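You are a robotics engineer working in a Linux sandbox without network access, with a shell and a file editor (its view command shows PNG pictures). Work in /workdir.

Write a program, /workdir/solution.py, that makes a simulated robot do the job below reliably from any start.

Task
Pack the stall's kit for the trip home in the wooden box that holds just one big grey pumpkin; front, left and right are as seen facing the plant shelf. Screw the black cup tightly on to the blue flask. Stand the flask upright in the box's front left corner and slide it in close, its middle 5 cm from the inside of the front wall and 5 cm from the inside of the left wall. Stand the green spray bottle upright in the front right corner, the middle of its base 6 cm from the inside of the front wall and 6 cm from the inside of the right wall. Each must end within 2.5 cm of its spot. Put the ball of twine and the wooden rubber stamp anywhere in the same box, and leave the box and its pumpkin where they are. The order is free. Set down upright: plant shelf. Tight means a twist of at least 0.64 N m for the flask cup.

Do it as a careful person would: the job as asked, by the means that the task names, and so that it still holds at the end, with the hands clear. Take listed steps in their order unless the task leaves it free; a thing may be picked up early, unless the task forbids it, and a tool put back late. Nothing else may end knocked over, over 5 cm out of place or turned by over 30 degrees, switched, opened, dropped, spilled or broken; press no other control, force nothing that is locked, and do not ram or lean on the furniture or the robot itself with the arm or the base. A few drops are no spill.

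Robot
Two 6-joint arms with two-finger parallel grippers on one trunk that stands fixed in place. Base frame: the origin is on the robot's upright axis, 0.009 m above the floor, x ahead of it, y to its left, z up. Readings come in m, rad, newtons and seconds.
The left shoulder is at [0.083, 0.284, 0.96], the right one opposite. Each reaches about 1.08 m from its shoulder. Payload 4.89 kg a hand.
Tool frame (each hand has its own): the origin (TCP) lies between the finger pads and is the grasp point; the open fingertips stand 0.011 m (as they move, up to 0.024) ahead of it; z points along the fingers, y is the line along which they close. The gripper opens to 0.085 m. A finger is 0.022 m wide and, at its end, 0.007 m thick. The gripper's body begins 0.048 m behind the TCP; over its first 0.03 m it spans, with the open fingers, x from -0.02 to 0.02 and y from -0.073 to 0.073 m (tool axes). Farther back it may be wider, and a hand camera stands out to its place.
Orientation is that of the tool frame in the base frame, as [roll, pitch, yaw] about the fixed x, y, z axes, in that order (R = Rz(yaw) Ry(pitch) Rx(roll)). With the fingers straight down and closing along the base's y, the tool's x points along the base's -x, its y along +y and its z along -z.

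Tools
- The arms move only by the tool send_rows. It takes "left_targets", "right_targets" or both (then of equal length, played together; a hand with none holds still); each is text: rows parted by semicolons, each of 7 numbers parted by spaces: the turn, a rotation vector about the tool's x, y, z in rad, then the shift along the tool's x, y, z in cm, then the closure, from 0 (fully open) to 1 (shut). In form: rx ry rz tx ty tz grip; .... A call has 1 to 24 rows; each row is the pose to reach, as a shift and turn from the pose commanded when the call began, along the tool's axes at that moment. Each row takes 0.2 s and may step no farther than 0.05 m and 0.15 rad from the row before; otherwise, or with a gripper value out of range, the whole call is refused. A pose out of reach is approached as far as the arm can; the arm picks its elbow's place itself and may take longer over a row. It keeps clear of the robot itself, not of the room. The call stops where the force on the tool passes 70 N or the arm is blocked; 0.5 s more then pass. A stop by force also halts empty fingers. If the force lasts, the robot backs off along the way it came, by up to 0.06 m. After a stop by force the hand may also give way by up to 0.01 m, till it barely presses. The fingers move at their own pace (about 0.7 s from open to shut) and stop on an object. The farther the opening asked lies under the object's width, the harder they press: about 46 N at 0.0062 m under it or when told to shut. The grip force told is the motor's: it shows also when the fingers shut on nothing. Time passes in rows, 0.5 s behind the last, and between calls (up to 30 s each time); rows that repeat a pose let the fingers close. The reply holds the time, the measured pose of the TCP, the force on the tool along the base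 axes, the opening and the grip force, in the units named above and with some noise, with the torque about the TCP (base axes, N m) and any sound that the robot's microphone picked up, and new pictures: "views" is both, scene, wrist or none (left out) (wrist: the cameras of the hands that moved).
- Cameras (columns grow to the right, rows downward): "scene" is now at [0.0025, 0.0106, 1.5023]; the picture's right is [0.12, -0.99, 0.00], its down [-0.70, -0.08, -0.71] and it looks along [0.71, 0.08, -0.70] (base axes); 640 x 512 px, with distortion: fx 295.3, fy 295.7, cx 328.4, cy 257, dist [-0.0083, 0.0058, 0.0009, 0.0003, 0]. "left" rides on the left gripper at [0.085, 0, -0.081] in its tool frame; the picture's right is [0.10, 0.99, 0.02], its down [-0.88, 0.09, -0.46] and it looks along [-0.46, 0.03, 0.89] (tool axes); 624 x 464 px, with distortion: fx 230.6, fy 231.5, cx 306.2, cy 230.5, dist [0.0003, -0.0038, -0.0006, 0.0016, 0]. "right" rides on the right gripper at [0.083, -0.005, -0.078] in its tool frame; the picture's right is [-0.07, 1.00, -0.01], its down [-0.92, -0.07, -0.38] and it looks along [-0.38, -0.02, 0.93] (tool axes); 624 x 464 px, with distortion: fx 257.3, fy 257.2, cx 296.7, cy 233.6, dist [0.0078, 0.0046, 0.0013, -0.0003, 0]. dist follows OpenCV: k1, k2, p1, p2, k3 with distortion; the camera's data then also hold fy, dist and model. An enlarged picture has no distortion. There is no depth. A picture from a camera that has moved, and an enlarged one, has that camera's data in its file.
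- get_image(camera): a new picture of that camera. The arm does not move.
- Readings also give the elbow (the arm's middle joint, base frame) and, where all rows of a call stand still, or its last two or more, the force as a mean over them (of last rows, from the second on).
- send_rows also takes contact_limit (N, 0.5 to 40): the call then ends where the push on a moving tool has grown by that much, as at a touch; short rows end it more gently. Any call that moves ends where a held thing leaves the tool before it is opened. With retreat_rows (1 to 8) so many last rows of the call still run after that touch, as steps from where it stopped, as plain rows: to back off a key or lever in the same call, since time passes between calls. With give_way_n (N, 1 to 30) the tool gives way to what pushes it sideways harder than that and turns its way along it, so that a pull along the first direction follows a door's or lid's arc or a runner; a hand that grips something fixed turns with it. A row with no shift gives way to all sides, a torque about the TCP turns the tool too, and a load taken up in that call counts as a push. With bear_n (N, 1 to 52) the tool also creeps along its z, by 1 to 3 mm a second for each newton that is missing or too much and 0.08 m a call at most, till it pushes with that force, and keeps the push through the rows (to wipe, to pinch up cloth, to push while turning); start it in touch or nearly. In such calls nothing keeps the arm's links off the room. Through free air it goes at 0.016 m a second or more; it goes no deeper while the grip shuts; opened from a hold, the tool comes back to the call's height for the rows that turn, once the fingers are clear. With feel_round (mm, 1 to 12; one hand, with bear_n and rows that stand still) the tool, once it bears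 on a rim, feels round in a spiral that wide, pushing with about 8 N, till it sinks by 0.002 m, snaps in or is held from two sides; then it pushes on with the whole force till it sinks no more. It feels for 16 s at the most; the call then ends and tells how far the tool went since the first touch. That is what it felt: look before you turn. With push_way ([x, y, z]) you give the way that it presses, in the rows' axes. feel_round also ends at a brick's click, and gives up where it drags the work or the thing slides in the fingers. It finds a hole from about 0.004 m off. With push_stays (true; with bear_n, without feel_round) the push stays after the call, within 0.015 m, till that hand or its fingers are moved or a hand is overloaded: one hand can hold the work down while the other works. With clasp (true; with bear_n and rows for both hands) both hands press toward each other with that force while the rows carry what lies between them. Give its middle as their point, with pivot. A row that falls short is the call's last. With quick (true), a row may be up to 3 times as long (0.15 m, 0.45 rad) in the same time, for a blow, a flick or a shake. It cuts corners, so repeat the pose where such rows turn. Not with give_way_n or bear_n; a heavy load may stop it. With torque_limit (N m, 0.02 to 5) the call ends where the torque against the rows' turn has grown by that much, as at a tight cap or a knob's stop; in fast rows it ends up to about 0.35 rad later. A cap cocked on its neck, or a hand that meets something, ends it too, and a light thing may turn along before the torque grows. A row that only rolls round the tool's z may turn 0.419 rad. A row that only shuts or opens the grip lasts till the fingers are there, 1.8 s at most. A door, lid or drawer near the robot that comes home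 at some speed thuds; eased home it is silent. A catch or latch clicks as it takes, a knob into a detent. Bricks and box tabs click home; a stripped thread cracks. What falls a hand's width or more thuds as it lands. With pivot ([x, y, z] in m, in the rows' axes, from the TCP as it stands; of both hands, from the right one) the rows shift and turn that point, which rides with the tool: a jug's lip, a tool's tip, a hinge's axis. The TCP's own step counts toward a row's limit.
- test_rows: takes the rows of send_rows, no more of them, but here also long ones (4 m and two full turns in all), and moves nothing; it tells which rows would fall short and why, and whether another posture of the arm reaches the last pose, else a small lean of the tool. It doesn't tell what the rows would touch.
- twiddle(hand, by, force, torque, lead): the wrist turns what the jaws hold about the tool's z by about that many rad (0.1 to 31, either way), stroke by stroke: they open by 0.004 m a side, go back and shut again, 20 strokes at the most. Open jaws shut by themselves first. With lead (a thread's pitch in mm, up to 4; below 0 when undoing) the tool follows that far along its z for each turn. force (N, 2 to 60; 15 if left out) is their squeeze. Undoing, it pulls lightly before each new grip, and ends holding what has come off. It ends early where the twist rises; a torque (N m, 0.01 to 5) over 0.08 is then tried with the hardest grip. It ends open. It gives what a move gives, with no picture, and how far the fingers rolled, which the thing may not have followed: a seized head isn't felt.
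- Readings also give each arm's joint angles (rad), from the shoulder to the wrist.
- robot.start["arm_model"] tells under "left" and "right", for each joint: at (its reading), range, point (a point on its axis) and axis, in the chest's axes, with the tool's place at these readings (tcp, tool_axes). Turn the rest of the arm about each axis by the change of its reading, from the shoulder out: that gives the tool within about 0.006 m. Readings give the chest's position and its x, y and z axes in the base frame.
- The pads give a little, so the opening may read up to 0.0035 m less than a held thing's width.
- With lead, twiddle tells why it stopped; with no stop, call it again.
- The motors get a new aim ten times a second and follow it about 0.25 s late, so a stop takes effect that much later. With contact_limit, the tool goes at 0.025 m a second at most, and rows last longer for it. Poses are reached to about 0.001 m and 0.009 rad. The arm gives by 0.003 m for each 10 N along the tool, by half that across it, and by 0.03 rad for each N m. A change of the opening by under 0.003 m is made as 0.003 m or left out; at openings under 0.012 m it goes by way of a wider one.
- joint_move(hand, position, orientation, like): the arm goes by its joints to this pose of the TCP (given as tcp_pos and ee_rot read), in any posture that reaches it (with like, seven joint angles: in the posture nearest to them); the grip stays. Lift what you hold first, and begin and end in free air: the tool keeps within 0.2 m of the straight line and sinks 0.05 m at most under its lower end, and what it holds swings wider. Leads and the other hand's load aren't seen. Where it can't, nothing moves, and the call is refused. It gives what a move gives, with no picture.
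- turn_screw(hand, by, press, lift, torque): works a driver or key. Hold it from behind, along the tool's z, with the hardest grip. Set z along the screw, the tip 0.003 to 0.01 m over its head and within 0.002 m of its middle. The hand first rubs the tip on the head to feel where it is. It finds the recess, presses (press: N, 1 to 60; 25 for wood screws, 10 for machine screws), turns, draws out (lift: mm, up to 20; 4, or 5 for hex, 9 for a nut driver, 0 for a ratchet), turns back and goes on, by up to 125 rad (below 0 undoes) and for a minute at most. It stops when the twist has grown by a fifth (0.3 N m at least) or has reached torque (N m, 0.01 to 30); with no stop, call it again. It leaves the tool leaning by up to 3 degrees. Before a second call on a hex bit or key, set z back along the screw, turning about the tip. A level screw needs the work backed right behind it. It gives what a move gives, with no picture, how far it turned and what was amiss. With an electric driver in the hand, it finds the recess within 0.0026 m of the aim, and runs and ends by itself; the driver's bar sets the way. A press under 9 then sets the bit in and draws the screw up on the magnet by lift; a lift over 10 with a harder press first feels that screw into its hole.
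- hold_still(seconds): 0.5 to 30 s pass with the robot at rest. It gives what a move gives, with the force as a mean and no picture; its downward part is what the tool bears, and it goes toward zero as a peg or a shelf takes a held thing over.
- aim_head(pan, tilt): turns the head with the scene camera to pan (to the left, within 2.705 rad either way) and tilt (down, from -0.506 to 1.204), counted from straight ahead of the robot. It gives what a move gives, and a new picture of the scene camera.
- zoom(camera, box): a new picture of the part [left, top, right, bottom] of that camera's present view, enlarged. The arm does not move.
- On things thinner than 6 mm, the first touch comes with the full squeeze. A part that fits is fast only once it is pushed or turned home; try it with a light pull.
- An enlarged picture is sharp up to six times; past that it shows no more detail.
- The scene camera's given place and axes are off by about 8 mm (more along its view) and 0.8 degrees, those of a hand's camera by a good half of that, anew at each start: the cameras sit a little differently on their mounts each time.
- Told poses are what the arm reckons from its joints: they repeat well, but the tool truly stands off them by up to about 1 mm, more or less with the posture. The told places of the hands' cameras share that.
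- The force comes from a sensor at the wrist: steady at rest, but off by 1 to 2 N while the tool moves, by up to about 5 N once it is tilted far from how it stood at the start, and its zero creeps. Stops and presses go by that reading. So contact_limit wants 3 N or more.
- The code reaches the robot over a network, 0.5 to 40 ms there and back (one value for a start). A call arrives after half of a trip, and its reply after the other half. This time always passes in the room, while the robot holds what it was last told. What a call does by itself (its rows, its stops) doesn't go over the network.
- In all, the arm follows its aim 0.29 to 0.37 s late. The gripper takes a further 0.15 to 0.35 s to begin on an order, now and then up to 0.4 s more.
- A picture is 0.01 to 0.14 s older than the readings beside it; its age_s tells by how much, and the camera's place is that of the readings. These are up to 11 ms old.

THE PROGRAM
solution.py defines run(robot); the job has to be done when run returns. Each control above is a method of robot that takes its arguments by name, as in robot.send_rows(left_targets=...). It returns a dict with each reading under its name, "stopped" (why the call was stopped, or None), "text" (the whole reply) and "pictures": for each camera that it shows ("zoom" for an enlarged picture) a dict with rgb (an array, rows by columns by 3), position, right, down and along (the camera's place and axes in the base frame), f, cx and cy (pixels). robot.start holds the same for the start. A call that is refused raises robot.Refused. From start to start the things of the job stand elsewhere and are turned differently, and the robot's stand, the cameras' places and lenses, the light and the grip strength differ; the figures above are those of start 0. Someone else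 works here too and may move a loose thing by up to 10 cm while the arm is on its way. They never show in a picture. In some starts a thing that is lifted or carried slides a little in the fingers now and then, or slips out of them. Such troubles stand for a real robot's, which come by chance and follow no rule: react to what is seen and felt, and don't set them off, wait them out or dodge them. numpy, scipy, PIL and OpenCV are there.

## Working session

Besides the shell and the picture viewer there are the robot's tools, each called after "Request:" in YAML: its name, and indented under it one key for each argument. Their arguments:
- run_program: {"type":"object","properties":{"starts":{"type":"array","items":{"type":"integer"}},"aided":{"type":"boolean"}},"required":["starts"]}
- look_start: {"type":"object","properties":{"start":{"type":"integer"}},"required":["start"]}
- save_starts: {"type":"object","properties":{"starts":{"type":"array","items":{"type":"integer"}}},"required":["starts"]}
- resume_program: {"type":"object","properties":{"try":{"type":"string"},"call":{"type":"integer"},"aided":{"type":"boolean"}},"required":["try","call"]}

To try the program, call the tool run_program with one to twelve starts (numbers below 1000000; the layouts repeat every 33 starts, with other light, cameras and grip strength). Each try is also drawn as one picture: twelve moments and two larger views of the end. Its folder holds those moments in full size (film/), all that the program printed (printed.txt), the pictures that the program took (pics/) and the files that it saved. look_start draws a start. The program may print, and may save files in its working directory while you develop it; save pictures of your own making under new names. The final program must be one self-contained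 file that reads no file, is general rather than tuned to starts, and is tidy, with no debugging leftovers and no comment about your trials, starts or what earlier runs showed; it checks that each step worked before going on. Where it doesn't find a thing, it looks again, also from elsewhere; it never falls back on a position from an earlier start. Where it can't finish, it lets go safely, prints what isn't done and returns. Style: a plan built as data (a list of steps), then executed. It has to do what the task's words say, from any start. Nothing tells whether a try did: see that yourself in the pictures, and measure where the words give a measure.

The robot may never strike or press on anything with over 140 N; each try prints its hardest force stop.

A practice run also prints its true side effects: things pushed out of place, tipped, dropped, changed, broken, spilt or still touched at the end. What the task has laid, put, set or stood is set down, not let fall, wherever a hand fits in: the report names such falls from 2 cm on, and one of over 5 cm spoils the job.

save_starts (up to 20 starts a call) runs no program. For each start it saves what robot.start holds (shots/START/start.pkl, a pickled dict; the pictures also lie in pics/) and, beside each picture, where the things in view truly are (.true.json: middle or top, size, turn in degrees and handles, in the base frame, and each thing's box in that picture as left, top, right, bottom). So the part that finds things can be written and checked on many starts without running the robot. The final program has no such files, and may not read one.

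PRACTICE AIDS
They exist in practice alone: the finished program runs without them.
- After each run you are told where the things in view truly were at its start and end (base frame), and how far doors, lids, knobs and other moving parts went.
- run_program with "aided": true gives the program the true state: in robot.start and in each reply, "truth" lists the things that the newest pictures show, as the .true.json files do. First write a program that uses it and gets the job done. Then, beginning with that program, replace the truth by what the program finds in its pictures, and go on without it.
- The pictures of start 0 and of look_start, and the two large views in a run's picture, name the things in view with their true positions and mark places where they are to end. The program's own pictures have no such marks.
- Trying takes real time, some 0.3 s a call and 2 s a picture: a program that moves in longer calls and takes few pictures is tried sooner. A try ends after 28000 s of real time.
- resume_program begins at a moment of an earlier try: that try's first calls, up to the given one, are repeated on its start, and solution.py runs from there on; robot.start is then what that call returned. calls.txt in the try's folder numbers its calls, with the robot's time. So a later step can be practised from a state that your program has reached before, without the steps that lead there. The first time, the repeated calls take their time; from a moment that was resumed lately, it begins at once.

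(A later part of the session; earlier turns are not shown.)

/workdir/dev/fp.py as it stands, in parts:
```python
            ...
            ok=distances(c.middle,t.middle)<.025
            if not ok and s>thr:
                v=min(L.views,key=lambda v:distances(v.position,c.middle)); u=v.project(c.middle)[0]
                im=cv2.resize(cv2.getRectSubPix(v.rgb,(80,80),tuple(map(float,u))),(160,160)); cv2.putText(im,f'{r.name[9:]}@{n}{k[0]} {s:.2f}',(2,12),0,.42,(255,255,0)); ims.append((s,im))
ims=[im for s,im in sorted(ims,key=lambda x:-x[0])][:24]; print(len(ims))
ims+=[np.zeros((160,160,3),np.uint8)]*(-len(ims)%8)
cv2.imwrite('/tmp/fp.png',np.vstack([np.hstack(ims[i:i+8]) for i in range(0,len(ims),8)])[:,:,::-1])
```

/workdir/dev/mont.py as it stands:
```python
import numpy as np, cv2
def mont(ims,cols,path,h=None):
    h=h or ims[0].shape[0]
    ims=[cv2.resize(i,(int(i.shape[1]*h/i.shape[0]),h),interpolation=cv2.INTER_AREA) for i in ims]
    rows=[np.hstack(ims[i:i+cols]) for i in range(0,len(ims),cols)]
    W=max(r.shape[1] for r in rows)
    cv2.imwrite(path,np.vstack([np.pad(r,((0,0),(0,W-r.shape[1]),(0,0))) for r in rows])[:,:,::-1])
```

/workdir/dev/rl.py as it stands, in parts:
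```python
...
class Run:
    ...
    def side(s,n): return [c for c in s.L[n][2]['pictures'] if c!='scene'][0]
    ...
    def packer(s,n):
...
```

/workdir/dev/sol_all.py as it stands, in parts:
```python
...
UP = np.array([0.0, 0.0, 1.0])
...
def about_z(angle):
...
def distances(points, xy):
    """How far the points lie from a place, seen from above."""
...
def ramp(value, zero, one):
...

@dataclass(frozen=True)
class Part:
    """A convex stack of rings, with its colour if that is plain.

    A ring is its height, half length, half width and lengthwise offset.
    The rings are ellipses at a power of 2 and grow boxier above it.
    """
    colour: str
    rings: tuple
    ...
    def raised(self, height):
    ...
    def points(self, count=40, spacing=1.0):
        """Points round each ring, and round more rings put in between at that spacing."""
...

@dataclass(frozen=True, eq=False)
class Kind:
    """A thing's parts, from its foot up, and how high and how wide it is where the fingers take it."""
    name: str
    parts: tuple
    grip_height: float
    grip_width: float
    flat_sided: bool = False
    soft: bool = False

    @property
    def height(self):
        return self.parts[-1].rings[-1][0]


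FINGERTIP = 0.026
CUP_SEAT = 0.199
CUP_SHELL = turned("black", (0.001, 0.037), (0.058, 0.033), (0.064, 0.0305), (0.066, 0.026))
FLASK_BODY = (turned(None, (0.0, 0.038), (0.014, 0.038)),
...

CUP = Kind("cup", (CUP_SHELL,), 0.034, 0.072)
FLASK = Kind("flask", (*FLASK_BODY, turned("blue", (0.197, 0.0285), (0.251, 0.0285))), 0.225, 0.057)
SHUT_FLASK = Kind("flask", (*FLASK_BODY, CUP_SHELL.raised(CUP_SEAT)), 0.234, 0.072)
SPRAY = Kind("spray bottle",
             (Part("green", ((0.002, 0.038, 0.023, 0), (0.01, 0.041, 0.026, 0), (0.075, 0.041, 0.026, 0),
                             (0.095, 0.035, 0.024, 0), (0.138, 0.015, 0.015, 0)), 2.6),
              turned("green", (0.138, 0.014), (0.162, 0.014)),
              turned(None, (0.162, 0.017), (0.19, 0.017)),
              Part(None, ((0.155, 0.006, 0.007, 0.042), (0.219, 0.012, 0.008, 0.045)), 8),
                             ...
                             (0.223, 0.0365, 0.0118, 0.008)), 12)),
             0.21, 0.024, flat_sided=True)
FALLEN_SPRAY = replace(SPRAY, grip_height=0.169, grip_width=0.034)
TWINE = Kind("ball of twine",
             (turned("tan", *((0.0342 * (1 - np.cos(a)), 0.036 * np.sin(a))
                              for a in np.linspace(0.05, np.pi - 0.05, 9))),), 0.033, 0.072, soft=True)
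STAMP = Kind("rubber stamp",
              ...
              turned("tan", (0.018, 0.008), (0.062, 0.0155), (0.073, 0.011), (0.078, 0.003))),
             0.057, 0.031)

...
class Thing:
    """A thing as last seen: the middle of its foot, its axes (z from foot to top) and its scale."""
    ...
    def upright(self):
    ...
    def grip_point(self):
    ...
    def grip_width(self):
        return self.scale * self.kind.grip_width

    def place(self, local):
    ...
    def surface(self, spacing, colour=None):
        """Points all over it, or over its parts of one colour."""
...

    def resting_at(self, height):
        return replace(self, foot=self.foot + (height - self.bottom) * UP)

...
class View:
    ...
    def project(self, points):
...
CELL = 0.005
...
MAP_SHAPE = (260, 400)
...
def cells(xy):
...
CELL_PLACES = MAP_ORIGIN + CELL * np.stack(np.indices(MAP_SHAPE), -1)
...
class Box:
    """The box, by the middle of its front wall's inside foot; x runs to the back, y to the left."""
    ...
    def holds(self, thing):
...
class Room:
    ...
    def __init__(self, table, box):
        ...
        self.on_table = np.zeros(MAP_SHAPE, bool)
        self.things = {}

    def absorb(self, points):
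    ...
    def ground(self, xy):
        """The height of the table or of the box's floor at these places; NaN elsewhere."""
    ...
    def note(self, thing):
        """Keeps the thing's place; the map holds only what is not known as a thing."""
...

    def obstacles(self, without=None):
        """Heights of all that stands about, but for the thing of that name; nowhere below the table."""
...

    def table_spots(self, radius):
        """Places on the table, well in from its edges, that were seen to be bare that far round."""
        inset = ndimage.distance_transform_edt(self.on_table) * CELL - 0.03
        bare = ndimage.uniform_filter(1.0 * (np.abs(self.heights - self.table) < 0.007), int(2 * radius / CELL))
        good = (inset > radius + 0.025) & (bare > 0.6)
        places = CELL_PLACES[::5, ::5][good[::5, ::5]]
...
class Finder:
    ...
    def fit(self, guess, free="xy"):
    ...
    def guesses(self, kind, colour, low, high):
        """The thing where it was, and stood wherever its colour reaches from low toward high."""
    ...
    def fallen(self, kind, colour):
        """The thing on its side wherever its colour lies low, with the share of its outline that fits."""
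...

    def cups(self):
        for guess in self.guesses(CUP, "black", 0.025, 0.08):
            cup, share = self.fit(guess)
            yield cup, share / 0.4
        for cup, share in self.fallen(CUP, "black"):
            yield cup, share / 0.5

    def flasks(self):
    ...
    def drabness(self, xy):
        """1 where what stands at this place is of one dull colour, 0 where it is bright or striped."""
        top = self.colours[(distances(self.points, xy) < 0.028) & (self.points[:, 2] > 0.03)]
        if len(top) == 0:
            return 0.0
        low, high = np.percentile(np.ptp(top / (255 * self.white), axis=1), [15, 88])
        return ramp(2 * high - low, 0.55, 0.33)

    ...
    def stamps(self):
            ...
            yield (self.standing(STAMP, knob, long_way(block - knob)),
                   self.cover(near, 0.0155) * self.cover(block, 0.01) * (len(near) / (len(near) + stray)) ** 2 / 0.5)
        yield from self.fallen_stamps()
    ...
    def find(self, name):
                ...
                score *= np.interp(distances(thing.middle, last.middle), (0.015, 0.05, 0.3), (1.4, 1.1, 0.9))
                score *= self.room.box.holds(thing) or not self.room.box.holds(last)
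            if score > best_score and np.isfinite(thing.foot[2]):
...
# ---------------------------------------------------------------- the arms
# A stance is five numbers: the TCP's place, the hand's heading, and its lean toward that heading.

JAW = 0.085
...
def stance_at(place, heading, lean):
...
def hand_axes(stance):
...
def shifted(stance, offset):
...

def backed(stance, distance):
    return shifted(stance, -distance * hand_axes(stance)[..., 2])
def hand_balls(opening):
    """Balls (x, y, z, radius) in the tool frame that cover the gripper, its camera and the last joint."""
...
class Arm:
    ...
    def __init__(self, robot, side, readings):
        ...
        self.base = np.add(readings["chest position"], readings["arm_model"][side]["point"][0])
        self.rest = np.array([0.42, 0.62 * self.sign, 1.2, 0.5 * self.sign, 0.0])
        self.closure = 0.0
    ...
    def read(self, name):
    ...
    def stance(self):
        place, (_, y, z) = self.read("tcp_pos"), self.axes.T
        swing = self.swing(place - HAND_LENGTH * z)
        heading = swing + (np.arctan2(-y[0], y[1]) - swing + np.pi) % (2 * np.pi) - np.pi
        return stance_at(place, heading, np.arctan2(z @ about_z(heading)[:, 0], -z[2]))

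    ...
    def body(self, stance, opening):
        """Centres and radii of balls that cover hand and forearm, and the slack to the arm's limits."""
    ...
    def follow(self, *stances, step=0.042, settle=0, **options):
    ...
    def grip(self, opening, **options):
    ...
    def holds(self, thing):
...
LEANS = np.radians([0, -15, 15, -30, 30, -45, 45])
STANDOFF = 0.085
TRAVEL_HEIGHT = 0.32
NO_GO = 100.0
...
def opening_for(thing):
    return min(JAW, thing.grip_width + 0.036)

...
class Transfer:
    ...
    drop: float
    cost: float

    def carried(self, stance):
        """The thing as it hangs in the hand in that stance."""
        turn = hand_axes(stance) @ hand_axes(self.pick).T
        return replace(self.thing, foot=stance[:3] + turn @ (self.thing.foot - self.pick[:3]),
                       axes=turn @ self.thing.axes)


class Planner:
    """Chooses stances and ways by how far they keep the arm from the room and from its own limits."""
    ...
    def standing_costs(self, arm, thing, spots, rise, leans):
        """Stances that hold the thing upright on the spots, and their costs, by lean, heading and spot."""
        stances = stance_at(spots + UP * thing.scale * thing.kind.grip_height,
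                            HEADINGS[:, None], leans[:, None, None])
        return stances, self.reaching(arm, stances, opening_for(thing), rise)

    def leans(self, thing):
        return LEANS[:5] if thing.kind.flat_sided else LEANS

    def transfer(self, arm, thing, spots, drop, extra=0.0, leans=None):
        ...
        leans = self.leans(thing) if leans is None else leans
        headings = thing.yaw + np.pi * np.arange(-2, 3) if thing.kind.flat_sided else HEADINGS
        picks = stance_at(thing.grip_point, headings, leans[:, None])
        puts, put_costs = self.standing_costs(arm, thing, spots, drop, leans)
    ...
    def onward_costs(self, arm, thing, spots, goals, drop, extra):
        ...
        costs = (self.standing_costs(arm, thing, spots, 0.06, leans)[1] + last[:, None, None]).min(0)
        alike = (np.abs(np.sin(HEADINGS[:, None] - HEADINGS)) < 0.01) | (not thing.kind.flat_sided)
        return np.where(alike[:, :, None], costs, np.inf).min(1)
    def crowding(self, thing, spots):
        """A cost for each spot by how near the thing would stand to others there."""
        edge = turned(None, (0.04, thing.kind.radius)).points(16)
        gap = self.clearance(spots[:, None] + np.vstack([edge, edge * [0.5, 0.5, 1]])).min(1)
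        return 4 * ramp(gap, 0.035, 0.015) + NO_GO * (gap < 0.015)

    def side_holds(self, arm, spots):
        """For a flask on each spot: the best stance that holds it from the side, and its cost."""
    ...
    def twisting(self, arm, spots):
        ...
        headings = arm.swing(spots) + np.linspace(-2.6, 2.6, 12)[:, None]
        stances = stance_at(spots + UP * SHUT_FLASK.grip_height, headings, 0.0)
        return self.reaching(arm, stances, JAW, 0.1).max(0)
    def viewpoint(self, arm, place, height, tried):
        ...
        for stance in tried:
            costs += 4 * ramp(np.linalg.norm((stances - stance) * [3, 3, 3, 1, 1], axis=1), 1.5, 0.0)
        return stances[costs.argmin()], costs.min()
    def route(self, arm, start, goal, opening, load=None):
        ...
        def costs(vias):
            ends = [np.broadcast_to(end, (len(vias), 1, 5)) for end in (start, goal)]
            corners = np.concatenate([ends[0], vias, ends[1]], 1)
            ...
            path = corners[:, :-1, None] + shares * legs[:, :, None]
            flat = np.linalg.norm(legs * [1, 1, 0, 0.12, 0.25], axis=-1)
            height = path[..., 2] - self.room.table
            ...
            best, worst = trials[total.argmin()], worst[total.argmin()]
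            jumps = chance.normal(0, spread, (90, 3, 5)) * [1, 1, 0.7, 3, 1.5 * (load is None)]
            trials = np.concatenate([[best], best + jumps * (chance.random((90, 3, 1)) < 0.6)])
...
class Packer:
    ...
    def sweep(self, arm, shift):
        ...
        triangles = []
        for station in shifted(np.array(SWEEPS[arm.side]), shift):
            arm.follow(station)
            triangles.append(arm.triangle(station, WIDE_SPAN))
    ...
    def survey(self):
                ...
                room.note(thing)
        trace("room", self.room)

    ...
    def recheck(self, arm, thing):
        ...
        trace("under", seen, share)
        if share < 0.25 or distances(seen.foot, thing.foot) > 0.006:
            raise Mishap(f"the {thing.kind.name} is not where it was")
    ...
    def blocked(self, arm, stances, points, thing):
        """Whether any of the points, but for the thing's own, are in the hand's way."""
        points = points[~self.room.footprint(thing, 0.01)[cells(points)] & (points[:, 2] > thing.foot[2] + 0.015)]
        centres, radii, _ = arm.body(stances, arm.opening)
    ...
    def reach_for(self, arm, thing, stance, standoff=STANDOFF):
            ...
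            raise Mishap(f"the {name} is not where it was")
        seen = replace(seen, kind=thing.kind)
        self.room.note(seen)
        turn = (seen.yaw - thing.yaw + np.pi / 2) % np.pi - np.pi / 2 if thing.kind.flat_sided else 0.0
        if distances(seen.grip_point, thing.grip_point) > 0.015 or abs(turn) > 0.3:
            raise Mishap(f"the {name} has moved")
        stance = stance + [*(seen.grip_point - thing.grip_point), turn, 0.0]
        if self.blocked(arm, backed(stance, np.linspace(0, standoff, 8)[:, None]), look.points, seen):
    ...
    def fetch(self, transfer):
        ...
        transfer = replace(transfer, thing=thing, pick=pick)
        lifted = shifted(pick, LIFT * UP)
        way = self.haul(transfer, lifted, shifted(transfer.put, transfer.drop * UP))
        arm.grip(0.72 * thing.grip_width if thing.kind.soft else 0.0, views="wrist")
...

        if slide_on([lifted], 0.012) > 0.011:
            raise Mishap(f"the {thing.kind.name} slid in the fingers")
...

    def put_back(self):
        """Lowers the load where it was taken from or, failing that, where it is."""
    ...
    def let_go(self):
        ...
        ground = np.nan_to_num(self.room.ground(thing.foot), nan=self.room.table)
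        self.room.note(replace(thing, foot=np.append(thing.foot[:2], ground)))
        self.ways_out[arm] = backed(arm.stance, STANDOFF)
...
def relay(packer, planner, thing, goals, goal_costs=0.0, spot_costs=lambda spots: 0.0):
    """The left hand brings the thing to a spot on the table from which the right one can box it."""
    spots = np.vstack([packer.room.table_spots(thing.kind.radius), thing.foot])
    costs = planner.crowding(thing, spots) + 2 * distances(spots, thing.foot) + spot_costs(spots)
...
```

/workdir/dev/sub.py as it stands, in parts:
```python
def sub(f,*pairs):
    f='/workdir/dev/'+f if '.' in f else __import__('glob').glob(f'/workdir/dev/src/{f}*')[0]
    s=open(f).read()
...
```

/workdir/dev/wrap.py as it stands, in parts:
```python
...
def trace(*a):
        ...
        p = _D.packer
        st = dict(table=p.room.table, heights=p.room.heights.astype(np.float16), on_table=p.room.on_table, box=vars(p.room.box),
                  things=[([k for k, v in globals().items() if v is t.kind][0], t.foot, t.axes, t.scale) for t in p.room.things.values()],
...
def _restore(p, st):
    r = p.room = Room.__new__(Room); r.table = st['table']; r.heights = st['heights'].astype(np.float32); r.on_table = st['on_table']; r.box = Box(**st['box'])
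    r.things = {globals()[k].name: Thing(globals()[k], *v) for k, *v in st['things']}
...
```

```bash
cd /workdir/dev && python - <<'EOF'
from sub import sub
sub('fp.py',"u=v.project(c.middle)[0]","u=np.clip(v.project(c.middle)[0],0,[623,463])","{s:.2f}'","{s:.2f}{\"\" if c.upright else \"L\"}'","print(len(ims))","print(len(ims)); ims=ims or [np.zeros((160,160,3),np.uint8)]","[:24]","[:8]","'/tmp/fp.png'","f'/tmp/fp_{sys.argv[1]}.png'")
EOF
(python fp.py stamp .6 009_start[124] 011_start[57]; python fp.py cup .6 009_start[124] 011_start[57]) & (python fp.py flask .6 009_start[124] 011_start[57]; python fp.py bottle .6 009_start[124] 011_start[57]); wait; python -c "
import cv2,numpy as np
cv2.imwrite('/tmp/fp.png',np.vstack([cv2.imread(f'/tmp/fp_{k}.png') for k in('stamp','cup','flask','bottle')]))"
```

```text
8
8
8bash:  4093 Segmentation fault         python fp.py stamp .6 009_start[124] 011_start[57]
[ WARN:0@0.004] global loadsave.cpp:275 findDecoder imread_('/tmp/fp_stamp.png'): can't open/read file: check file path/integrity
Traceback (most recent call last):
  File "<string>", line 3, in <module>
    cv2.imwrite('/tmp/fp.png',np.vstack([cv2.imread(f'/tmp/fp_{k}.png') for k in('stamp','cup','flask','bottle')]))
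                              ~~~~~~~~~^^^^^^^^^^^^^^^^^^^^^^^^^^^^^^^^^^^^^^^^^^^^^^^^^^^^^^^^^^^^^^^^^^^^^^^^^^^
ValueError: all the input arrays must have same number of dimensions, but the array at index 0 has 2 dimension(s) and the array at index 1 has 3 dimension(s)
```

```bash
cd /workdir/dev && python - <<'EOF'
from sub import sub
sub('fp.py',"if not ok and s>thr:","if not ok and s>thr and np.isfinite(c.foot[2]):")
EOF
python fp.py stamp .6 009_start[124] 011_start[57]; python -c "
import cv2,numpy as np
cv2.imwrite('/tmp/fp.png',np.vstack([cv2.imread(f'/tmp/fp_{k}.png') for k in('stamp','cup','flask','bottle')]))"
```

```text
8
```

View /tmp/fp.png

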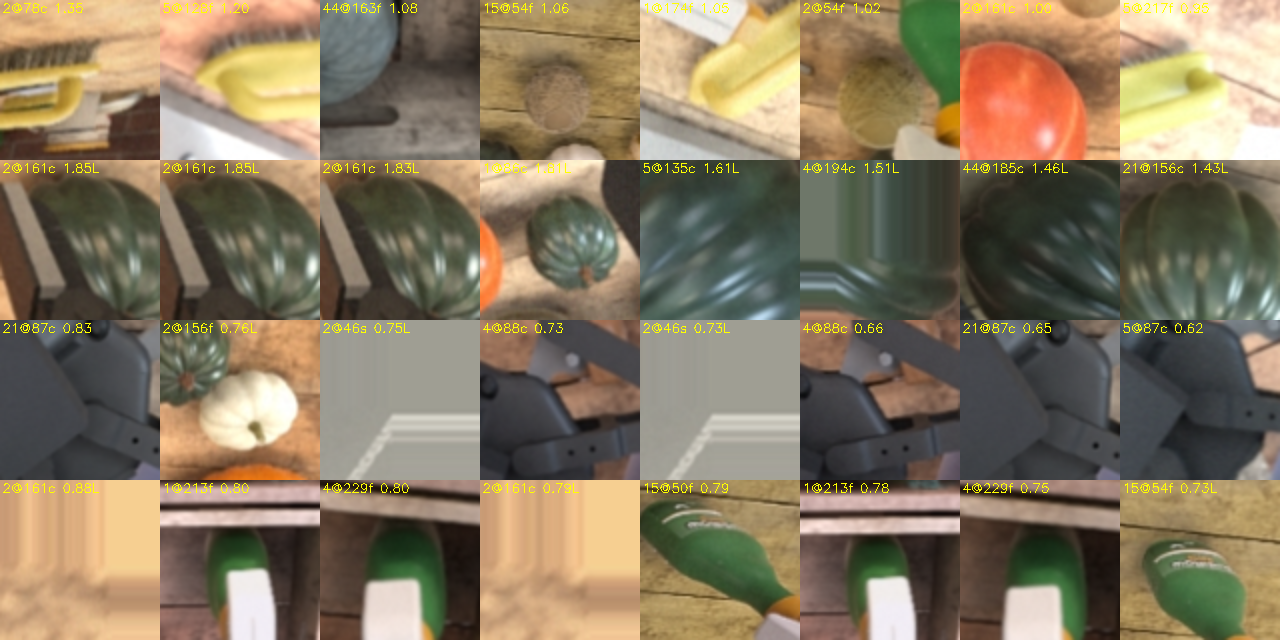

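```bash
cd /workdir/dev && python - <<'EOF'
from sub import sub
sub('50','''    def cups(self):
        for guess in self.guesses(CUP, "black", 0.025, 0.08):
            cup, share = self.fit(guess)
            yield cup, share / 0.4
        for cup, share in self.fallen(CUP, "black"):
            yield cup, share / 0.5
''','''    def top_colours(self, xy):
        """The balanced colours of what stands at this place; black where nothing does."""
        top = self.colours[(distances(self.points, xy) < 0.028) & (self.points[:, 2] > 0.03)]
        return top / (255 * self.white) if len(top) else np.zeros((1, 3))

    def cups(self):
        """Black things of the cup's outline; dark green ones don't count."""
        for cup, share in (*map(self.fit, self.guesses(CUP, "black", 0.025, 0.08)), *self.fallen(CUP, "black")):
            red, green, _ = np.median(self.top_colours(cup.middle), axis=0) + 0.02
            trace("candidate", cup, share / 0.4, "g/r", green / red)
            yield cup, share / (0.4 if cup.upright else 0.46) * ramp(green / red, 1.24, 1.08)
''','''        top = self.colours[(distances(self.points, xy) < 0.028) & (self.points[:, 2] > 0.03)]
        if len(top) == 0:
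            return 0.0
        low, high = np.percentile(np.ptp(top / (255 * self.white), axis=1), [15, 88])
''','''        low, high = np.percentile(np.ptp(self.top_colours(xy), axis=1), [15, 88])
''','(len(near) + stray)) ** 2 / 0.5)','(len(near) + stray)) ** 2 / 0.6)',
'''                score *= self.room.box.holds(thing) or''','''                score *= 0.7 if self.room.wares[cells(thing.middle)] else 1.0
                score *= self.room.box.holds(thing) or''')
sub('40','''        self.things = {}
''','''        self.wares = np.zeros(MAP_SHAPE, bool)
        self.things = {}
''','''    def obstacles(self, without=None):''','''    def mark_wares(self):
        """Takes all that now stands about, and is not known as a thing, for the stall's wares."""
        self.wares = ndimage.binary_closing(self.heights > self.ground(CELL_PLACES) + 0.02, iterations=2)

    def obstacles(self, without=None):''',
'''    def table_spots(self, radius):
        """Places on the table, well in from its edges, that were seen to be bare that far round."""
        inset = ndimage.distance_transform_edt(self.on_table) * CELL - 0.03
''','''    def from_edge(self, xy):
        """How far these places lie in from the table's edge; far, if they are in the box."""
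        inset = ndimage.distance_transform_edt(self.on_table) * CELL - 0.03
        return np.where(self.box.inset(xy) > 0, 1.0, inset[cells(xy)])

    def table_spots(self, radius):
        """Places on the table, well in from its edges, that were seen to be bare that far round."""
''','(inset > radius + 0.025)','(self.from_edge(CELL_PLACES) > radius + 0.025)')
sub('15','''    def resting_at(self, height):''','''    def carried(self, before, after):
        """The thing once the hand that holds it has gone from one stance to another."""
        turn = hand_axes(after) @ hand_axes(before).T
        return replace(self, foot=after[:3] + turn @ (self.foot - before[:3]), axes=turn @ self.axes)

    def resting_at(self, height):''')
sub('70','''        """The thing as it hangs in the hand in that stance."""
        turn = hand_axes(stance) @ hand_axes(self.pick).T
        return replace(self.thing, foot=stance[:3] + turn @ (self.thing.foot - self.pick[:3]),
                       axes=turn @ self.thing.axes)
''','''        return self.thing.carried(self.pick, stance)


def tipping(thing, pick, slide, swing):
    """Stances that tip a fallen thing upright while its foot slides toward its top and the hand swings round."""
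    tilt = np.arccos(thing.axes[2, 2]) * np.sign(np.cos(pick[3] - thing.yaw))
    shares = np.linspace(0, 1, 7)[:, None]
    stances = pick + shares * [0, 0, 0, 0, tilt] + shares ** 2 * [0, 0, 0, swing, 0]
    turns = hand_axes(pick) @ np.swapaxes(hand_axes(stances), -1, -2)
    places = thing.foot + shares * slide * about_z(thing.yaw)[:, 0] - (thing.foot - pick[:3]) @ turns
    places[:, 2] = thing.bottom + 0.004 - ((thing.surface(0.02) - pick[:3]) @ turns)[..., 2].min(1)
    return stance_at(places, *stances.T[3:])
''','''        """Stances that hold the thing upright on the spots, and their costs, by lean, heading and spot."""
        stances = stance_at(spots + UP * thing.scale * thing.kind.grip_height,
                            HEADINGS[:, None], leans[:, None, None])
''','''        """Stances that hold the thing on the spots, and their costs, by lean, heading and spot."""
        stances = stance_at(spots + UP * (thing.grip_point[2] - thing.bottom),
                            HEADINGS[:, None], leans[:, None, None])
''','LEANS[:5] if thing.kind.flat_sided else','LEANS[:5] if thing.sided else',
'np.arange(-2, 3) if thing.kind.flat_sided else','np.arange(-2, 3) if thing.sided else',
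'(not thing.kind.flat_sided)','(not thing.sided)','(0.04, thing.kind.radius)','(0.04, thing.radius)',
'''        """A cost for each spot by how near the thing would stand to others there."""''','''        """A cost for each spot by how near the thing would stand to others there, or to the table's edge."""''',
'''        return 4 * ramp(gap, 0.035, 0.015) + NO_GO * (gap < 0.015)
''','''        brink = ramp(self.room.from_edge(spots), 0.16, 0.06) * (3 if thing.kind is TWINE else 1)
        return 4 * ramp(gap, 0.035, 0.015) + NO_GO * (gap < 0.015) + brink

    def rightings(self, arm, thing):
        """The ways in which this arm could tip up a fallen thing: cost, stance for the grip, slide and swing."""
        opening, skin = opening_for(thing), cKDTree(thing.surface(0.008))
        behind_fingers = hand_balls(opening)[hand_balls(opening)[:, 2] < -0.05]
        for half_turns, lean in itertools.product(range(-2, 3), np.radians(np.arange(-50, 51, 10))):
            pick = stance_at(thing.grip_point, thing.yaw + half_turns * np.pi, lean)
            gaps = skin.query(pick[:3] + behind_fingers[:, :3] @ hand_axes(pick).T)[0] - behind_fingers[:, 3]
            first = self.reaching(arm, pick, opening, 0.0)
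            if first >= NO_GO or gaps.min() < 0.003:
                continue
            for slide, swing in itertools.product(0.035 + np.linspace(0, 0.5, 3) * thing.kind.grip_height,
                                                  np.linspace(-1.5, 1.5, 7)):
                path = tipping(thing, pick, slide, swing)
                stances = np.vstack([path, backed(path[-1], STANDOFF)])
                spot = thing.carried(pick, path[-1]).foot
                cost = (first + self.strain(arm, stances, opening).sum() + abs(swing) + 2 * path[-1, 4] ** 2
                        + 20 * ramp(self.clearance(spot[None] + 0.07 * UP)[0], 0.065, 0.035)
                        + NO_GO * (self.room.from_edge(spot) < 0.045 or abs(path[-1, 4]) > 1.6))
                yield cost, pick, slide, swing
''','''    return min(JAW, thing.grip_width + 0.036)''','''    return min(JAW, thing.grip_width + (0.036 if thing.upright else 0.018))''')
sub('80','''        trace("room", self.room)''','''        room.mark_wares()
        trace("room", self.room)''',
'share < 0.25 or','share < 0.42 or','thing.foot[2] + 0.015','thing.bottom + 0.015',
'''        seen = replace(seen, kind=thing.kind)
''','''        if seen.upright and thing.upright:
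            seen = replace(seen, kind=thing.kind)
''','if thing.kind.flat_sided else 0.0','if thing.sided else 0.0',
'''        if distances(seen.grip_point, thing.grip_point) > 0.015 or abs(turn) > 0.3:''',
'''        if (distances(seen.grip_point, thing.grip_point) > 0.015 or abs(turn) > 0.3
                or seen.axes[:, 2] @ thing.axes[:, 2] < 0.9):''',
'''        self.room.note(replace(thing, foot=np.append(thing.foot[:2], ground)))''','''        self.room.note(thing.resting_at(ground))''',
'''    def put_back(self):''','''    def stand_up(self, thing):
        """Tips a fallen thing back on to its foot. Tells whether a hand could get at it."""
        planner = Planner(self.room, without=thing.kind.name)
        ways = [(arm, *way) for arm in self.arms for way in planner.rightings(arm, thing) if way[0] < NO_GO]
        if not ways:
            return False
        arm, cost, pick, slide, swing = min(ways, key=lambda way: way[1])
        trace("transfer", Transfer(arm, thing, pick, tipping(thing, pick, slide, swing)[-1], 0.0, cost))
        self.send_to_rest(self.other(arm))
        thing, pick = self.reach_for(arm, thing, pick)
        path = tipping(thing, pick, slide, swing)
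        arm.grip(0.0)
        self.check_hold(arm, thing)
        self.carrying = Transfer(arm, thing, pick, path[-1], 0.0, cost)
        arm.follow(*path, step=0.02)
        self.check_hold(arm, thing)
        arm.follow(shifted(path[-1], -0.03 * UP), step=0.002, contact_limit=4)
        trace("down", True, arm.stance - path[-1], arm.read("force"))
        self.let_go()
        return True

    def put_back(self):''')
sub('90','table_spots(thing.kind.radius), thing.foot])','table_spots(thing.radius), thing.foot])')
sub('wrap.py',"r.box = Box(**st['box'])","r.box = Box(**st['box']); r.wares = st.get('wares', np.zeros(MAP_SHAPE, bool))","on_table=p.room.on_table,","on_table=p.room.on_table, wares=p.room.wares,")
EOF
cat > t_right.py <<'EOF'
from rl import *
# feasibility of tipping up things that lie about in the box
rng=np.random.default_rng(1)
for rn in('011_start7','011_start16'):
  r=Run(rn); n=[n for n,k,s in r.ev if k=='step' and 'spray' in s][0]
  for kind,side,keep in((FALLEN_SPRAY,-1,('flask','ball of twine','rubber stamp')),(FALLEN_SPRAY,-1,()),(SHUT_FLASK,1,())):
    p=r.packer(n); room=p.room; room.things={k:v for k,v in room.things.items() if k in keep}; pl=Planner(room,without=kind.name); H=room.obstacles(kind.name); o=[]; t0=time.time()
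    while len(o)<16:
        a=rng.uniform(-np.pi,np.pi); ax=about_z(a)@Rotation.from_euler('zy',[rng.choice([-1,1])*np.pi/2,np.radians(95 if side<0 else 90)]).as_matrix()
        t=Thing(kind,room.box.spot(.06+rng.normal(0,.04),side*.095+rng.normal(0,.04)),ax).resting_at(room.box.origin[2]); S=t.surface(.01)
        if room.box.inset(S).min()<0 or (H[cells(S)]-S[:,2]).max()>.02: continue
        w=[(w[0],arm.side[0]) for arm in p.arms for w in pl.rightings(arm,t)]; c=min(w+[(999,'-')])
        o.append((round(np.degrees(a-room.box.yaw)),f'{100*room.box.inset(t.grip_point):.0f}:{c[1]}{c[0]:.0f}'))
    print(kind.name,len(keep),' '.join(f'{a}/{s}' for a,s in sorted(o)),f'{time.time()-t0:.0f}s')
EOF
python t_right.py
```

```text
spray bottle 3 5/7:-999 56/9:-999 58/11:-999 61/11:-999 61/12:-999 64/10:-999 64/11:-999 64/13:-999 66/6:-999 68/12:-999 69/12:-999 69/13:-999 78/13:-999 79/6:-999 80/12:r564 84/11:r927 3s
spray bottle 0 -7/11:r302 19/15:r301 23/12:r319 42/9:r315 47/10:r141 49/10:r303 50/11:r301 52/9:r152 53/8:r815 53/9:r312 62/7:r316 80/8:r306 87/10:r150 91/7:-999 94/6:r585 111/8:r339 7s
flask 0 -98/4:-999 -98/4:-999 -94/7:-999 -92/7:r7 -90/7:r12 -74/4:r118 -73/5:r15 -65/8:-999 -61/6:r113 -58/7:-999 -34/6:-999 -10/9:r20 1/4:-999 2/12:-999 3/4:-999 15/5:-999 2s
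spray bottle 3 43/6:-999 49/6:-999 52/7:-999 54/10:-999 54/10:-999 54/9:-999 55/9:-999 56/9:-999 57/6:-999 59/6:-999 60/11:-999 64/12:-999 65/7:-999 66/11:-999 67/6:-999 68/12:-999 5s
spray bottle 0 -5/7:-999 6/10:r294 8/8:r319 9/7:-999 17/13:r302 25/11:r309 29/12:r288 34/13:r287 39/12:r288 47/14:r290 50/9:r807 55/10:r295 58/13:r144 64/13:r292 67/8:r297 90/6:-999 6s
flask 0 -94/4:r12 -89/4:-999 -89/4:-999 -76/6:r9 -74/5:r12 -59/7:-999 -56/9:r11 -47/6:-999 -45/6:-999 -43/11:r7 -41/5:-999 -26/15:r7 -3/6:-999 7/5:-999 10/5:-999 13/6:-999 2s
```

```bash
cd /workdir/dev && cat > t_r2.py <<'EOF'
from rl import *
r=Run('011_start7'); n=[n for n,k,s in r.ev if k=='step' and 'spray' in s][0]; p=r.packer(n); room=p.room; room.things={}; pl=Planner(room); arm=p.right
t=Thing(FALLEN_SPRAY,room.box.spot(.04,-.09),about_z(.8)@Rotation.from_euler('zy',[np.pi/2,np.radians(95)]).as_matrix()).resting_at(room.box.origin[2])
op=opening_for(t); skin=cKDTree(t.surface(.008)); B=hand_balls(op); B=B[B[:,2]<-.05]
def why(st):
    c,rad,sl=arm.body(st,op); g=pl.clearance(c)-rad; return f'{1e3*g.min():.0f}@{g.argmin()}'+(' SL' if sl<0 else '')
print(t.grip_point-room.box.origin, t.foot-room.box.origin)
for k in(-1,0):
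  for lean in range(-50,51,20):
    pick=stance_at(t.grip_point,t.yaw+k*np.pi,np.radians(lean)); g=(skin.query(pick[:3]+B[:,:3]@hand_axes(pick).T)[0]-B[:,3]).min()
    print(k,lean,f'self{1e3*g:.0f}',why(pick),'|',[why(s) for s in tipping(t,pick,.12,0)])
EOF
python t_r2.py
```

```text
[0.154 0.03  0.026] [ 0.037 -0.091  0.033]
-1 -50 self2 -40@22 | ['-40@22', '-45@18', '-64@22', '-64@22', '-64@22', '-64@22', '-64@22']
-1 -30 self23 4@22 | ['8@22', '-17@22', '-41@22', '-51@22', '-64@22', '-64@22', '-64@22']
-1 -10 self37 10@8 | ['13@8', '35@28', '35@28', '8@22', '-27@22', '-54@19', '-64@22']
-1 10 self37 10@8 | ['13@8', '33@0', '35@28', '35@28', '35@28', '6@22', '-23@19']
-1 30 self30 10@0 | ['10@0', '7@0', '35@28', '35@28', '35@28', '35@28', '35@28']
-1 50 self17 -20@0 SL | ['-16@0 SL', '-3@0 SL', '14@0', '35@28', '35@28', '35@28', '35@28']
0 -50 self17 -15@5 SL | ['-12@5 SL', '25@16 SL', '35@28', '35@28', '35@28', '35@28', '29@0']
0 -30 self30 10@13 | ['14@13', '35@28', '35@28', '35@28', '35@28', '31@0', '6@0']
0 -10 self37 10@13 | ['13@13', '35@28', '35@28', '35@28', '34@0', '6@22', '-23@19']
0 10 self7 10@13 | ['13@13', '35@28', '35@28', '8@22', '-27@22', '-54@19', '-64@22']
0 30 self-24 4@22 | ['8@22', '-17@22', '-41@22', '-51@22', '-64@22', '-64@22', '-64@22']
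0 50 self-21 -40@22 | ['-40@22', '-45@18', '-64@22', '-64@22', '-64@22', '-64@22', '-64@22']
```

```bash
cd /workdir/dev && cat >> t_r2.py <<'EOF'
print(sorted([(round(w[0]),w[1][3:].round(2).tolist(),round(w[2],2),w[3]) for w in pl.rightings(arm,t)])[:3])
pick=stance_at(t.grip_point,t.yaw,np.radians(-30)); path=tipping(t,pick,.12,0)
print(pl.strain(arm,pick,op),pl.strain(arm,backed(pick,STANDOFF),op),arm.body(backed(pick,STANDOFF),op)[2],pl.strain(arm,np.vstack([path,backed(path[-1],STANDOFF)]),op))
EOF
python t_r2.py | tail -2
```

```text
[(9, [-2.34, 0.35], np.float64(0.08), np.float64(-0.5)), (10, [-2.34, 0.35], np.float64(0.12), np.float64(-0.5)), (14, [-2.34, 0.35], np.float64(0.08), np.float64(1.0))]
2.4045883415531906 183.935486957223 -0.040883625152043135 [2.042 0.    0.    0.    0.    0.013 0.761 0.978]
```

```bash
cd /workdir/dev && python - <<'EOF'
from sub import sub
import re
def cut(f,a,b,new):
    f=__import__('glob').glob(f'/workdir/dev/src/{f}*')[0]; s=open(f).read(); i=s.index(a); j=s.index(b,i); open(f,'w').write(s[:i]+new+s[j:])
open('sub.py','a').write('''def cut(f,a,b,new):
    f=__import__('glob').glob(f'/workdir/dev/src/{f}*')[0]; s=open(f).read(); i=s.index(a); j=s.index(b,i); open(f,'w').write(s[:i]+new+s[j:])
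''')
sub('15','''    """A thing's parts, from its foot up, and how high and how wide it is where the fingers take it."""
    name: str
    parts: tuple
    grip_height: float
    grip_width: float
''','''    """A thing's parts, from its foot up, and where the fingers take it when it stands and when it lies."""
    name: str
    parts: tuple
    grip: Grip
    fallen_grip: Grip
''','''@dataclass(frozen=True, eq=False)
class Kind:''','''@dataclass(frozen=True)
class Grip:
    height: float
    width: float


@dataclass(frozen=True, eq=False)
class Kind:''',
'(CUP_SHELL,), 0.034, 0.072)','(CUP_SHELL,), Grip(0.034, 0.072), Grip(0.034, 0.072))',
'(0.251, 0.0285))), 0.225, 0.057)','(0.251, 0.0285))),\n             Grip(0.225, 0.057), Grip(0.165, 0.075))',
'CUP_SHELL.raised(CUP_SEAT)), 0.234, 0.072)','CUP_SHELL.raised(CUP_SEAT)), Grip(0.234, 0.072), Grip(0.165, 0.075))',
'0.21, 0.024, flat_sided','Grip(0.21, 0.024), Grip(0.169, 0.034), flat_sided',
'FALLEN_SPRAY = replace(SPRAY, grip_height=0.169, grip_width=0.034)\n','',
'9))),), 0.033, 0.072, soft','9))),),\n             Grip(0.033, 0.072), Grip(0.033, 0.072), soft',
'0.057, 0.031)','Grip(0.057, 0.031), Grip(0.057, 0.031))',
'''    @property
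    def grip_point(self):
        x, y, z = self.place(UP * self.kind.grip_height)
        return np.array([x, y, max(z, self.bottom + FINGERTIP)])
''','''    @property
    def grip(self):
        return self.kind.grip if self.upright else self.kind.fallen_grip

    @property
    def grip_point(self):
        return self.place(UP * self.grip.height)
''','self.kind.grip_width','self.grip.width','FINGERTIP = 0.026\n','')
sub('50','FALLEN_SPRAY','SPRAY')
cut('60','# A stance is five','def backed','''# A stance is six numbers: the TCP's place, the hand's heading, its lean toward that heading and its bank about it.

JAW, FINGERTIP = 0.085, 0.023
UPPER_ARM, FOREARM, WRIST_OFFSET, WRIST_LINK, HAND_LENGTH = 0.425, 0.392, 0.134, 0.1, 0.242
ROWS_PER_CALL = 24


def stance_at(place, heading, lean, bank=0.0):
    return np.stack(np.broadcast_arrays(*np.moveaxis(place, -1, 0), heading, lean, bank), -1)


def hand_axes(stance):
    heading, lean, bank = np.moveaxis(stance[..., 3:, None], -2, 0)
    ahead = np.concatenate([np.cos(heading), np.sin(heading), np.zeros_like(heading)], -1)
    y = np.cos(bank) * np.cross(UP, ahead) + np.sin(bank) * UP
    z = np.sin(lean) * ahead - np.cos(lean) * np.cross(ahead, y)
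    return np.stack([np.cross(y, z), y, z], -1)


def shifted(stance, offset):
    return stance_at(stance[..., :3] + offset, *np.moveaxis(stance[..., 3:], -1, 0))


''')
sub('60','0.5 * self.sign, 0.0])','0.5 * self.sign, 0.0, 0.0])','place, (_, y, z) =','place, (x, y, z) =',
'''        return stance_at(place, heading, np.arctan2(z @ about_z(heading)[:, 0], -z[2]))''',
'''        ahead = about_z(heading)[:, 0]
        return stance_at(place, heading, np.arctan2(z @ ahead, -x @ ahead), np.arcsin(y[2]))''')
cut('70','def tipping(','class Planner','''def gripping(thing, heading, lean, bank=0.0):
    """Stances with the fingers round the thing, drawn back so far that their tips clear the ground."""
    stance = stance_at(thing.grip_point, heading, lean, bank)
    slopes = np.abs(hand_axes(stance)[..., 2, :])
    depth = slopes @ [0.011, opening_for(thing) / 2 + 0.004, FINGERTIP * min(1.0, 1.45 - thing.grip_width / 0.1)]
    over = np.maximum(depth + 0.003 - (thing.grip_point[2] - thing.bottom), 0.0)
    return backed(stance, (over / slopes[..., 2])[..., None])


def tipping(thing, pick):
    """Stances that turn a fallen thing upright. Its foot bears on the ground till it is most of the way up."""
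    tilt = np.arccos(thing.axes[2, 2]) * np.sign(np.cos(pick[3] - thing.yaw))
    shares = np.linspace(0, 1, 8)
    stances = pick + shares[:, None] * [0, 0, 0, 0, tilt, -pick[5]]
    sunk = thing.bottom - np.array([thing.carried(pick, stance).bottom for stance in stances])
    return shifted(stances, (sunk + np.interp(shares, (0, 0.1, 0.55, 1), (0, 0.004, 0.004, 0.1)))[:, None] * UP)


''')
cut('70','    def rightings(','    def side_holds','''    def righting(self, arm, thing, spots, extra):
        """The best way for this arm to take up a fallen thing and stand it on one of the spots."""
        opening, skin = opening_for(thing), cKDTree(thing.surface(0.008))
        palm = hand_balls(opening)[hand_balls(opening)[:, 2] < -0.05]
        banks = BANKS if abs(thing.axes[2, 2]) < 0.2 else BANKS[:1]
        best = Transfer(arm, thing, None, None, LIFT, np.inf)
        for heading, lean in itertools.product(thing.yaw + np.pi * np.arange(-2, 3), TIPPING_LEANS):
            picks = gripping(thing, heading, lean, banks)
            gaps = skin.query(picks[:, None, :3] + palm[:, :3] @ np.swapaxes(hand_axes(picks), 1, 2))[0] - palm[:, 3]
            shallow = np.linalg.norm(picks[:, :3] - thing.grip_point, axis=1)
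            costs = (self.reaching(arm, picks, opening, 0.0) + 3 * banks ** 2 + 300 * shallow
                     + NO_GO * ((gaps.min(1) < 0.002) | (shallow > 0.017)))
            if costs.min() >= NO_GO:
                continue
            path = tipping(thing, picks[costs.argmin()])
            height = path[-1, 2] - thing.carried(path[0], path[-1]).bottom
            puts = stance_at(spots + height * UP, HEADINGS[:, None], path[-1, 4])
            costs = (costs.min() + self.strain(arm, path, opening).sum() + self.reaching(arm, puts, opening, LIFT)
                     + 0.5 * np.abs(HEADINGS[:, None] - heading) + extra)
            if costs.min() < best.cost:
                best = Transfer(arm, thing, path[0], puts.reshape(-1, 6)[costs.argmin()], LIFT, costs.min(), True)
        return best

''')
sub('70','''    cost: float

''','''    cost: float
    tips_up: bool = False

''','''STANDOFF = 0.085''','''TIPPING_LEANS = np.radians(np.arange(-56, 57, 8))
BANKS = np.radians([0, -10, 10, -20, 20, -30, 30, -40, 40])
STANDOFF = 0.085''',
'''        stances = stance_at(spots + UP * (thing.grip_point[2] - thing.bottom),
                            HEADINGS[:, None], leans[:, None, None])
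''','''        heights = gripping(thing, 0.0, leans)[:, 2, None, None, None] - thing.bottom
        stances = stance_at(spots + heights * UP, HEADINGS[:, None], leans[:, None, None])
''','picks = stance_at(thing.grip_point, headings, leans[:, None])','picks = gripping(thing, headings, leans[:, None])',
'SHUT_FLASK.grip_height','SHUT_FLASK.grip.height','[3, 3, 3, 1, 1]','[3, 3, 3, 1, 1, 1]','(len(vias), 1, 5)','(len(vias), 1, 6)',
'[1, 1, 0, 0.12, 0.25]','[1, 1, 0, 0.12, 0.25, 0.25]','(90, 3, 5)) * [1, 1, 0.7, 3, 1.5 * (load is None)]','(90, 3, 6)) * [1, 1, 0.7, 3, 1.5 * (load is None), 0]')
cut('80','    def stand_up(','    def put_back','')
sub('80','''        for station in shifted(np.array(SWEEPS[arm.side]), shift):
''','''        for *place, heading, lean in SWEEPS[arm.side]:
            station = stance_at(np.add(place, shift), heading, lean)
''','turn, 0.0]','turn, 0.0, 0.0]',
'''        lifted = shifted(pick, LIFT * UP)
        way = self.haul(transfer, lifted,''','''        lift = tipping(thing, pick)[1:] if transfer.tips_up else [shifted(pick, LIFT * UP)]
        way = self.haul(transfer, lift[-1],''','slide_on([lifted], 0.012)','slide_on(lift, 0.012)')
sub('t_right.py','FALLEN_SPRAY,-1,(\'flask\'','SPRAY,-1,(\'flask\'','FALLEN_SPRAY,-1,()','SPRAY,-1,()',
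"w=[(w[0],arm.side[0]) for arm in p.arms for w in pl.rightings(arm,t)]","sp=room.table_spots(.05); sp=sp[np.argsort(distances(sp,p.right.base))[:60:2]]; w=[(pl.righting(arm,t,sp,0).cost,arm.side[0]) for arm in p.arms]")
EOF
python t_right.py
```

```text
spray bottle 3 5/7:-999 56/9:-999 58/11:r136 61/11:-999 61/12:-999 64/10:-999 64/11:-999 64/13:-999 66/6:-999 68/12:r501 69/12:-999 69/13:-999 78/13:-999 79/6:-999 80/12:-999 84/11:-999 5s
spray bottle 0 -7/11:r281 19/15:r10 23/12:r12 42/9:r271 47/10:r9 49/10:r13 50/11:r11 52/9:r10 53/8:r308 53/9:r12 62/7:r138 80/8:r363 87/10:r363 91/7:r175 94/6:r989 111/8:r139 5s
flask 0 -98/6:r288 -98/7:r299 -94/7:r10 -92/12:r5 -90/8:r8 -74/10:r13 -73/11:r142 -65/14:r143 -61/12:r136 -58/13:r126 -34/10:r5 -10/8:r6 1/4:-999 2/12:r6 3/5:-999 15/7:r491 4s
spray bottle 3 43/6:-999 49/6:-999 52/7:-999 54/10:-999 54/10:-999 54/9:-999 55/9:-999 56/9:-999 57/6:-999 59/6:-999 60/11:-999 64/12:-999 65/7:-999 66/11:-999 67/6:-999 68/12:-999 7s
spray bottle 0 -5/7:r265 6/10:r229 8/8:r257 9/7:r224 17/13:r244 25/11:r287 29/12:r10 34/13:r10 39/12:r298 47/14:r10 50/9:r524 55/10:r114 58/13:r115 64/13:r148 67/8:r282 90/6:-999 4s
flask 0 -94/11:r6 -89/4:-999 -89/7:r115 -76/11:r141 -74/10:r143 -59/13:r121 -56/14:r113 -47/11:r7 -45/11:r5 -43/15:r5 -41/9:r5 -26/13:r4 -3/6:-999 7/5:-999 10/7:r423 13/7:-999 4s
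```

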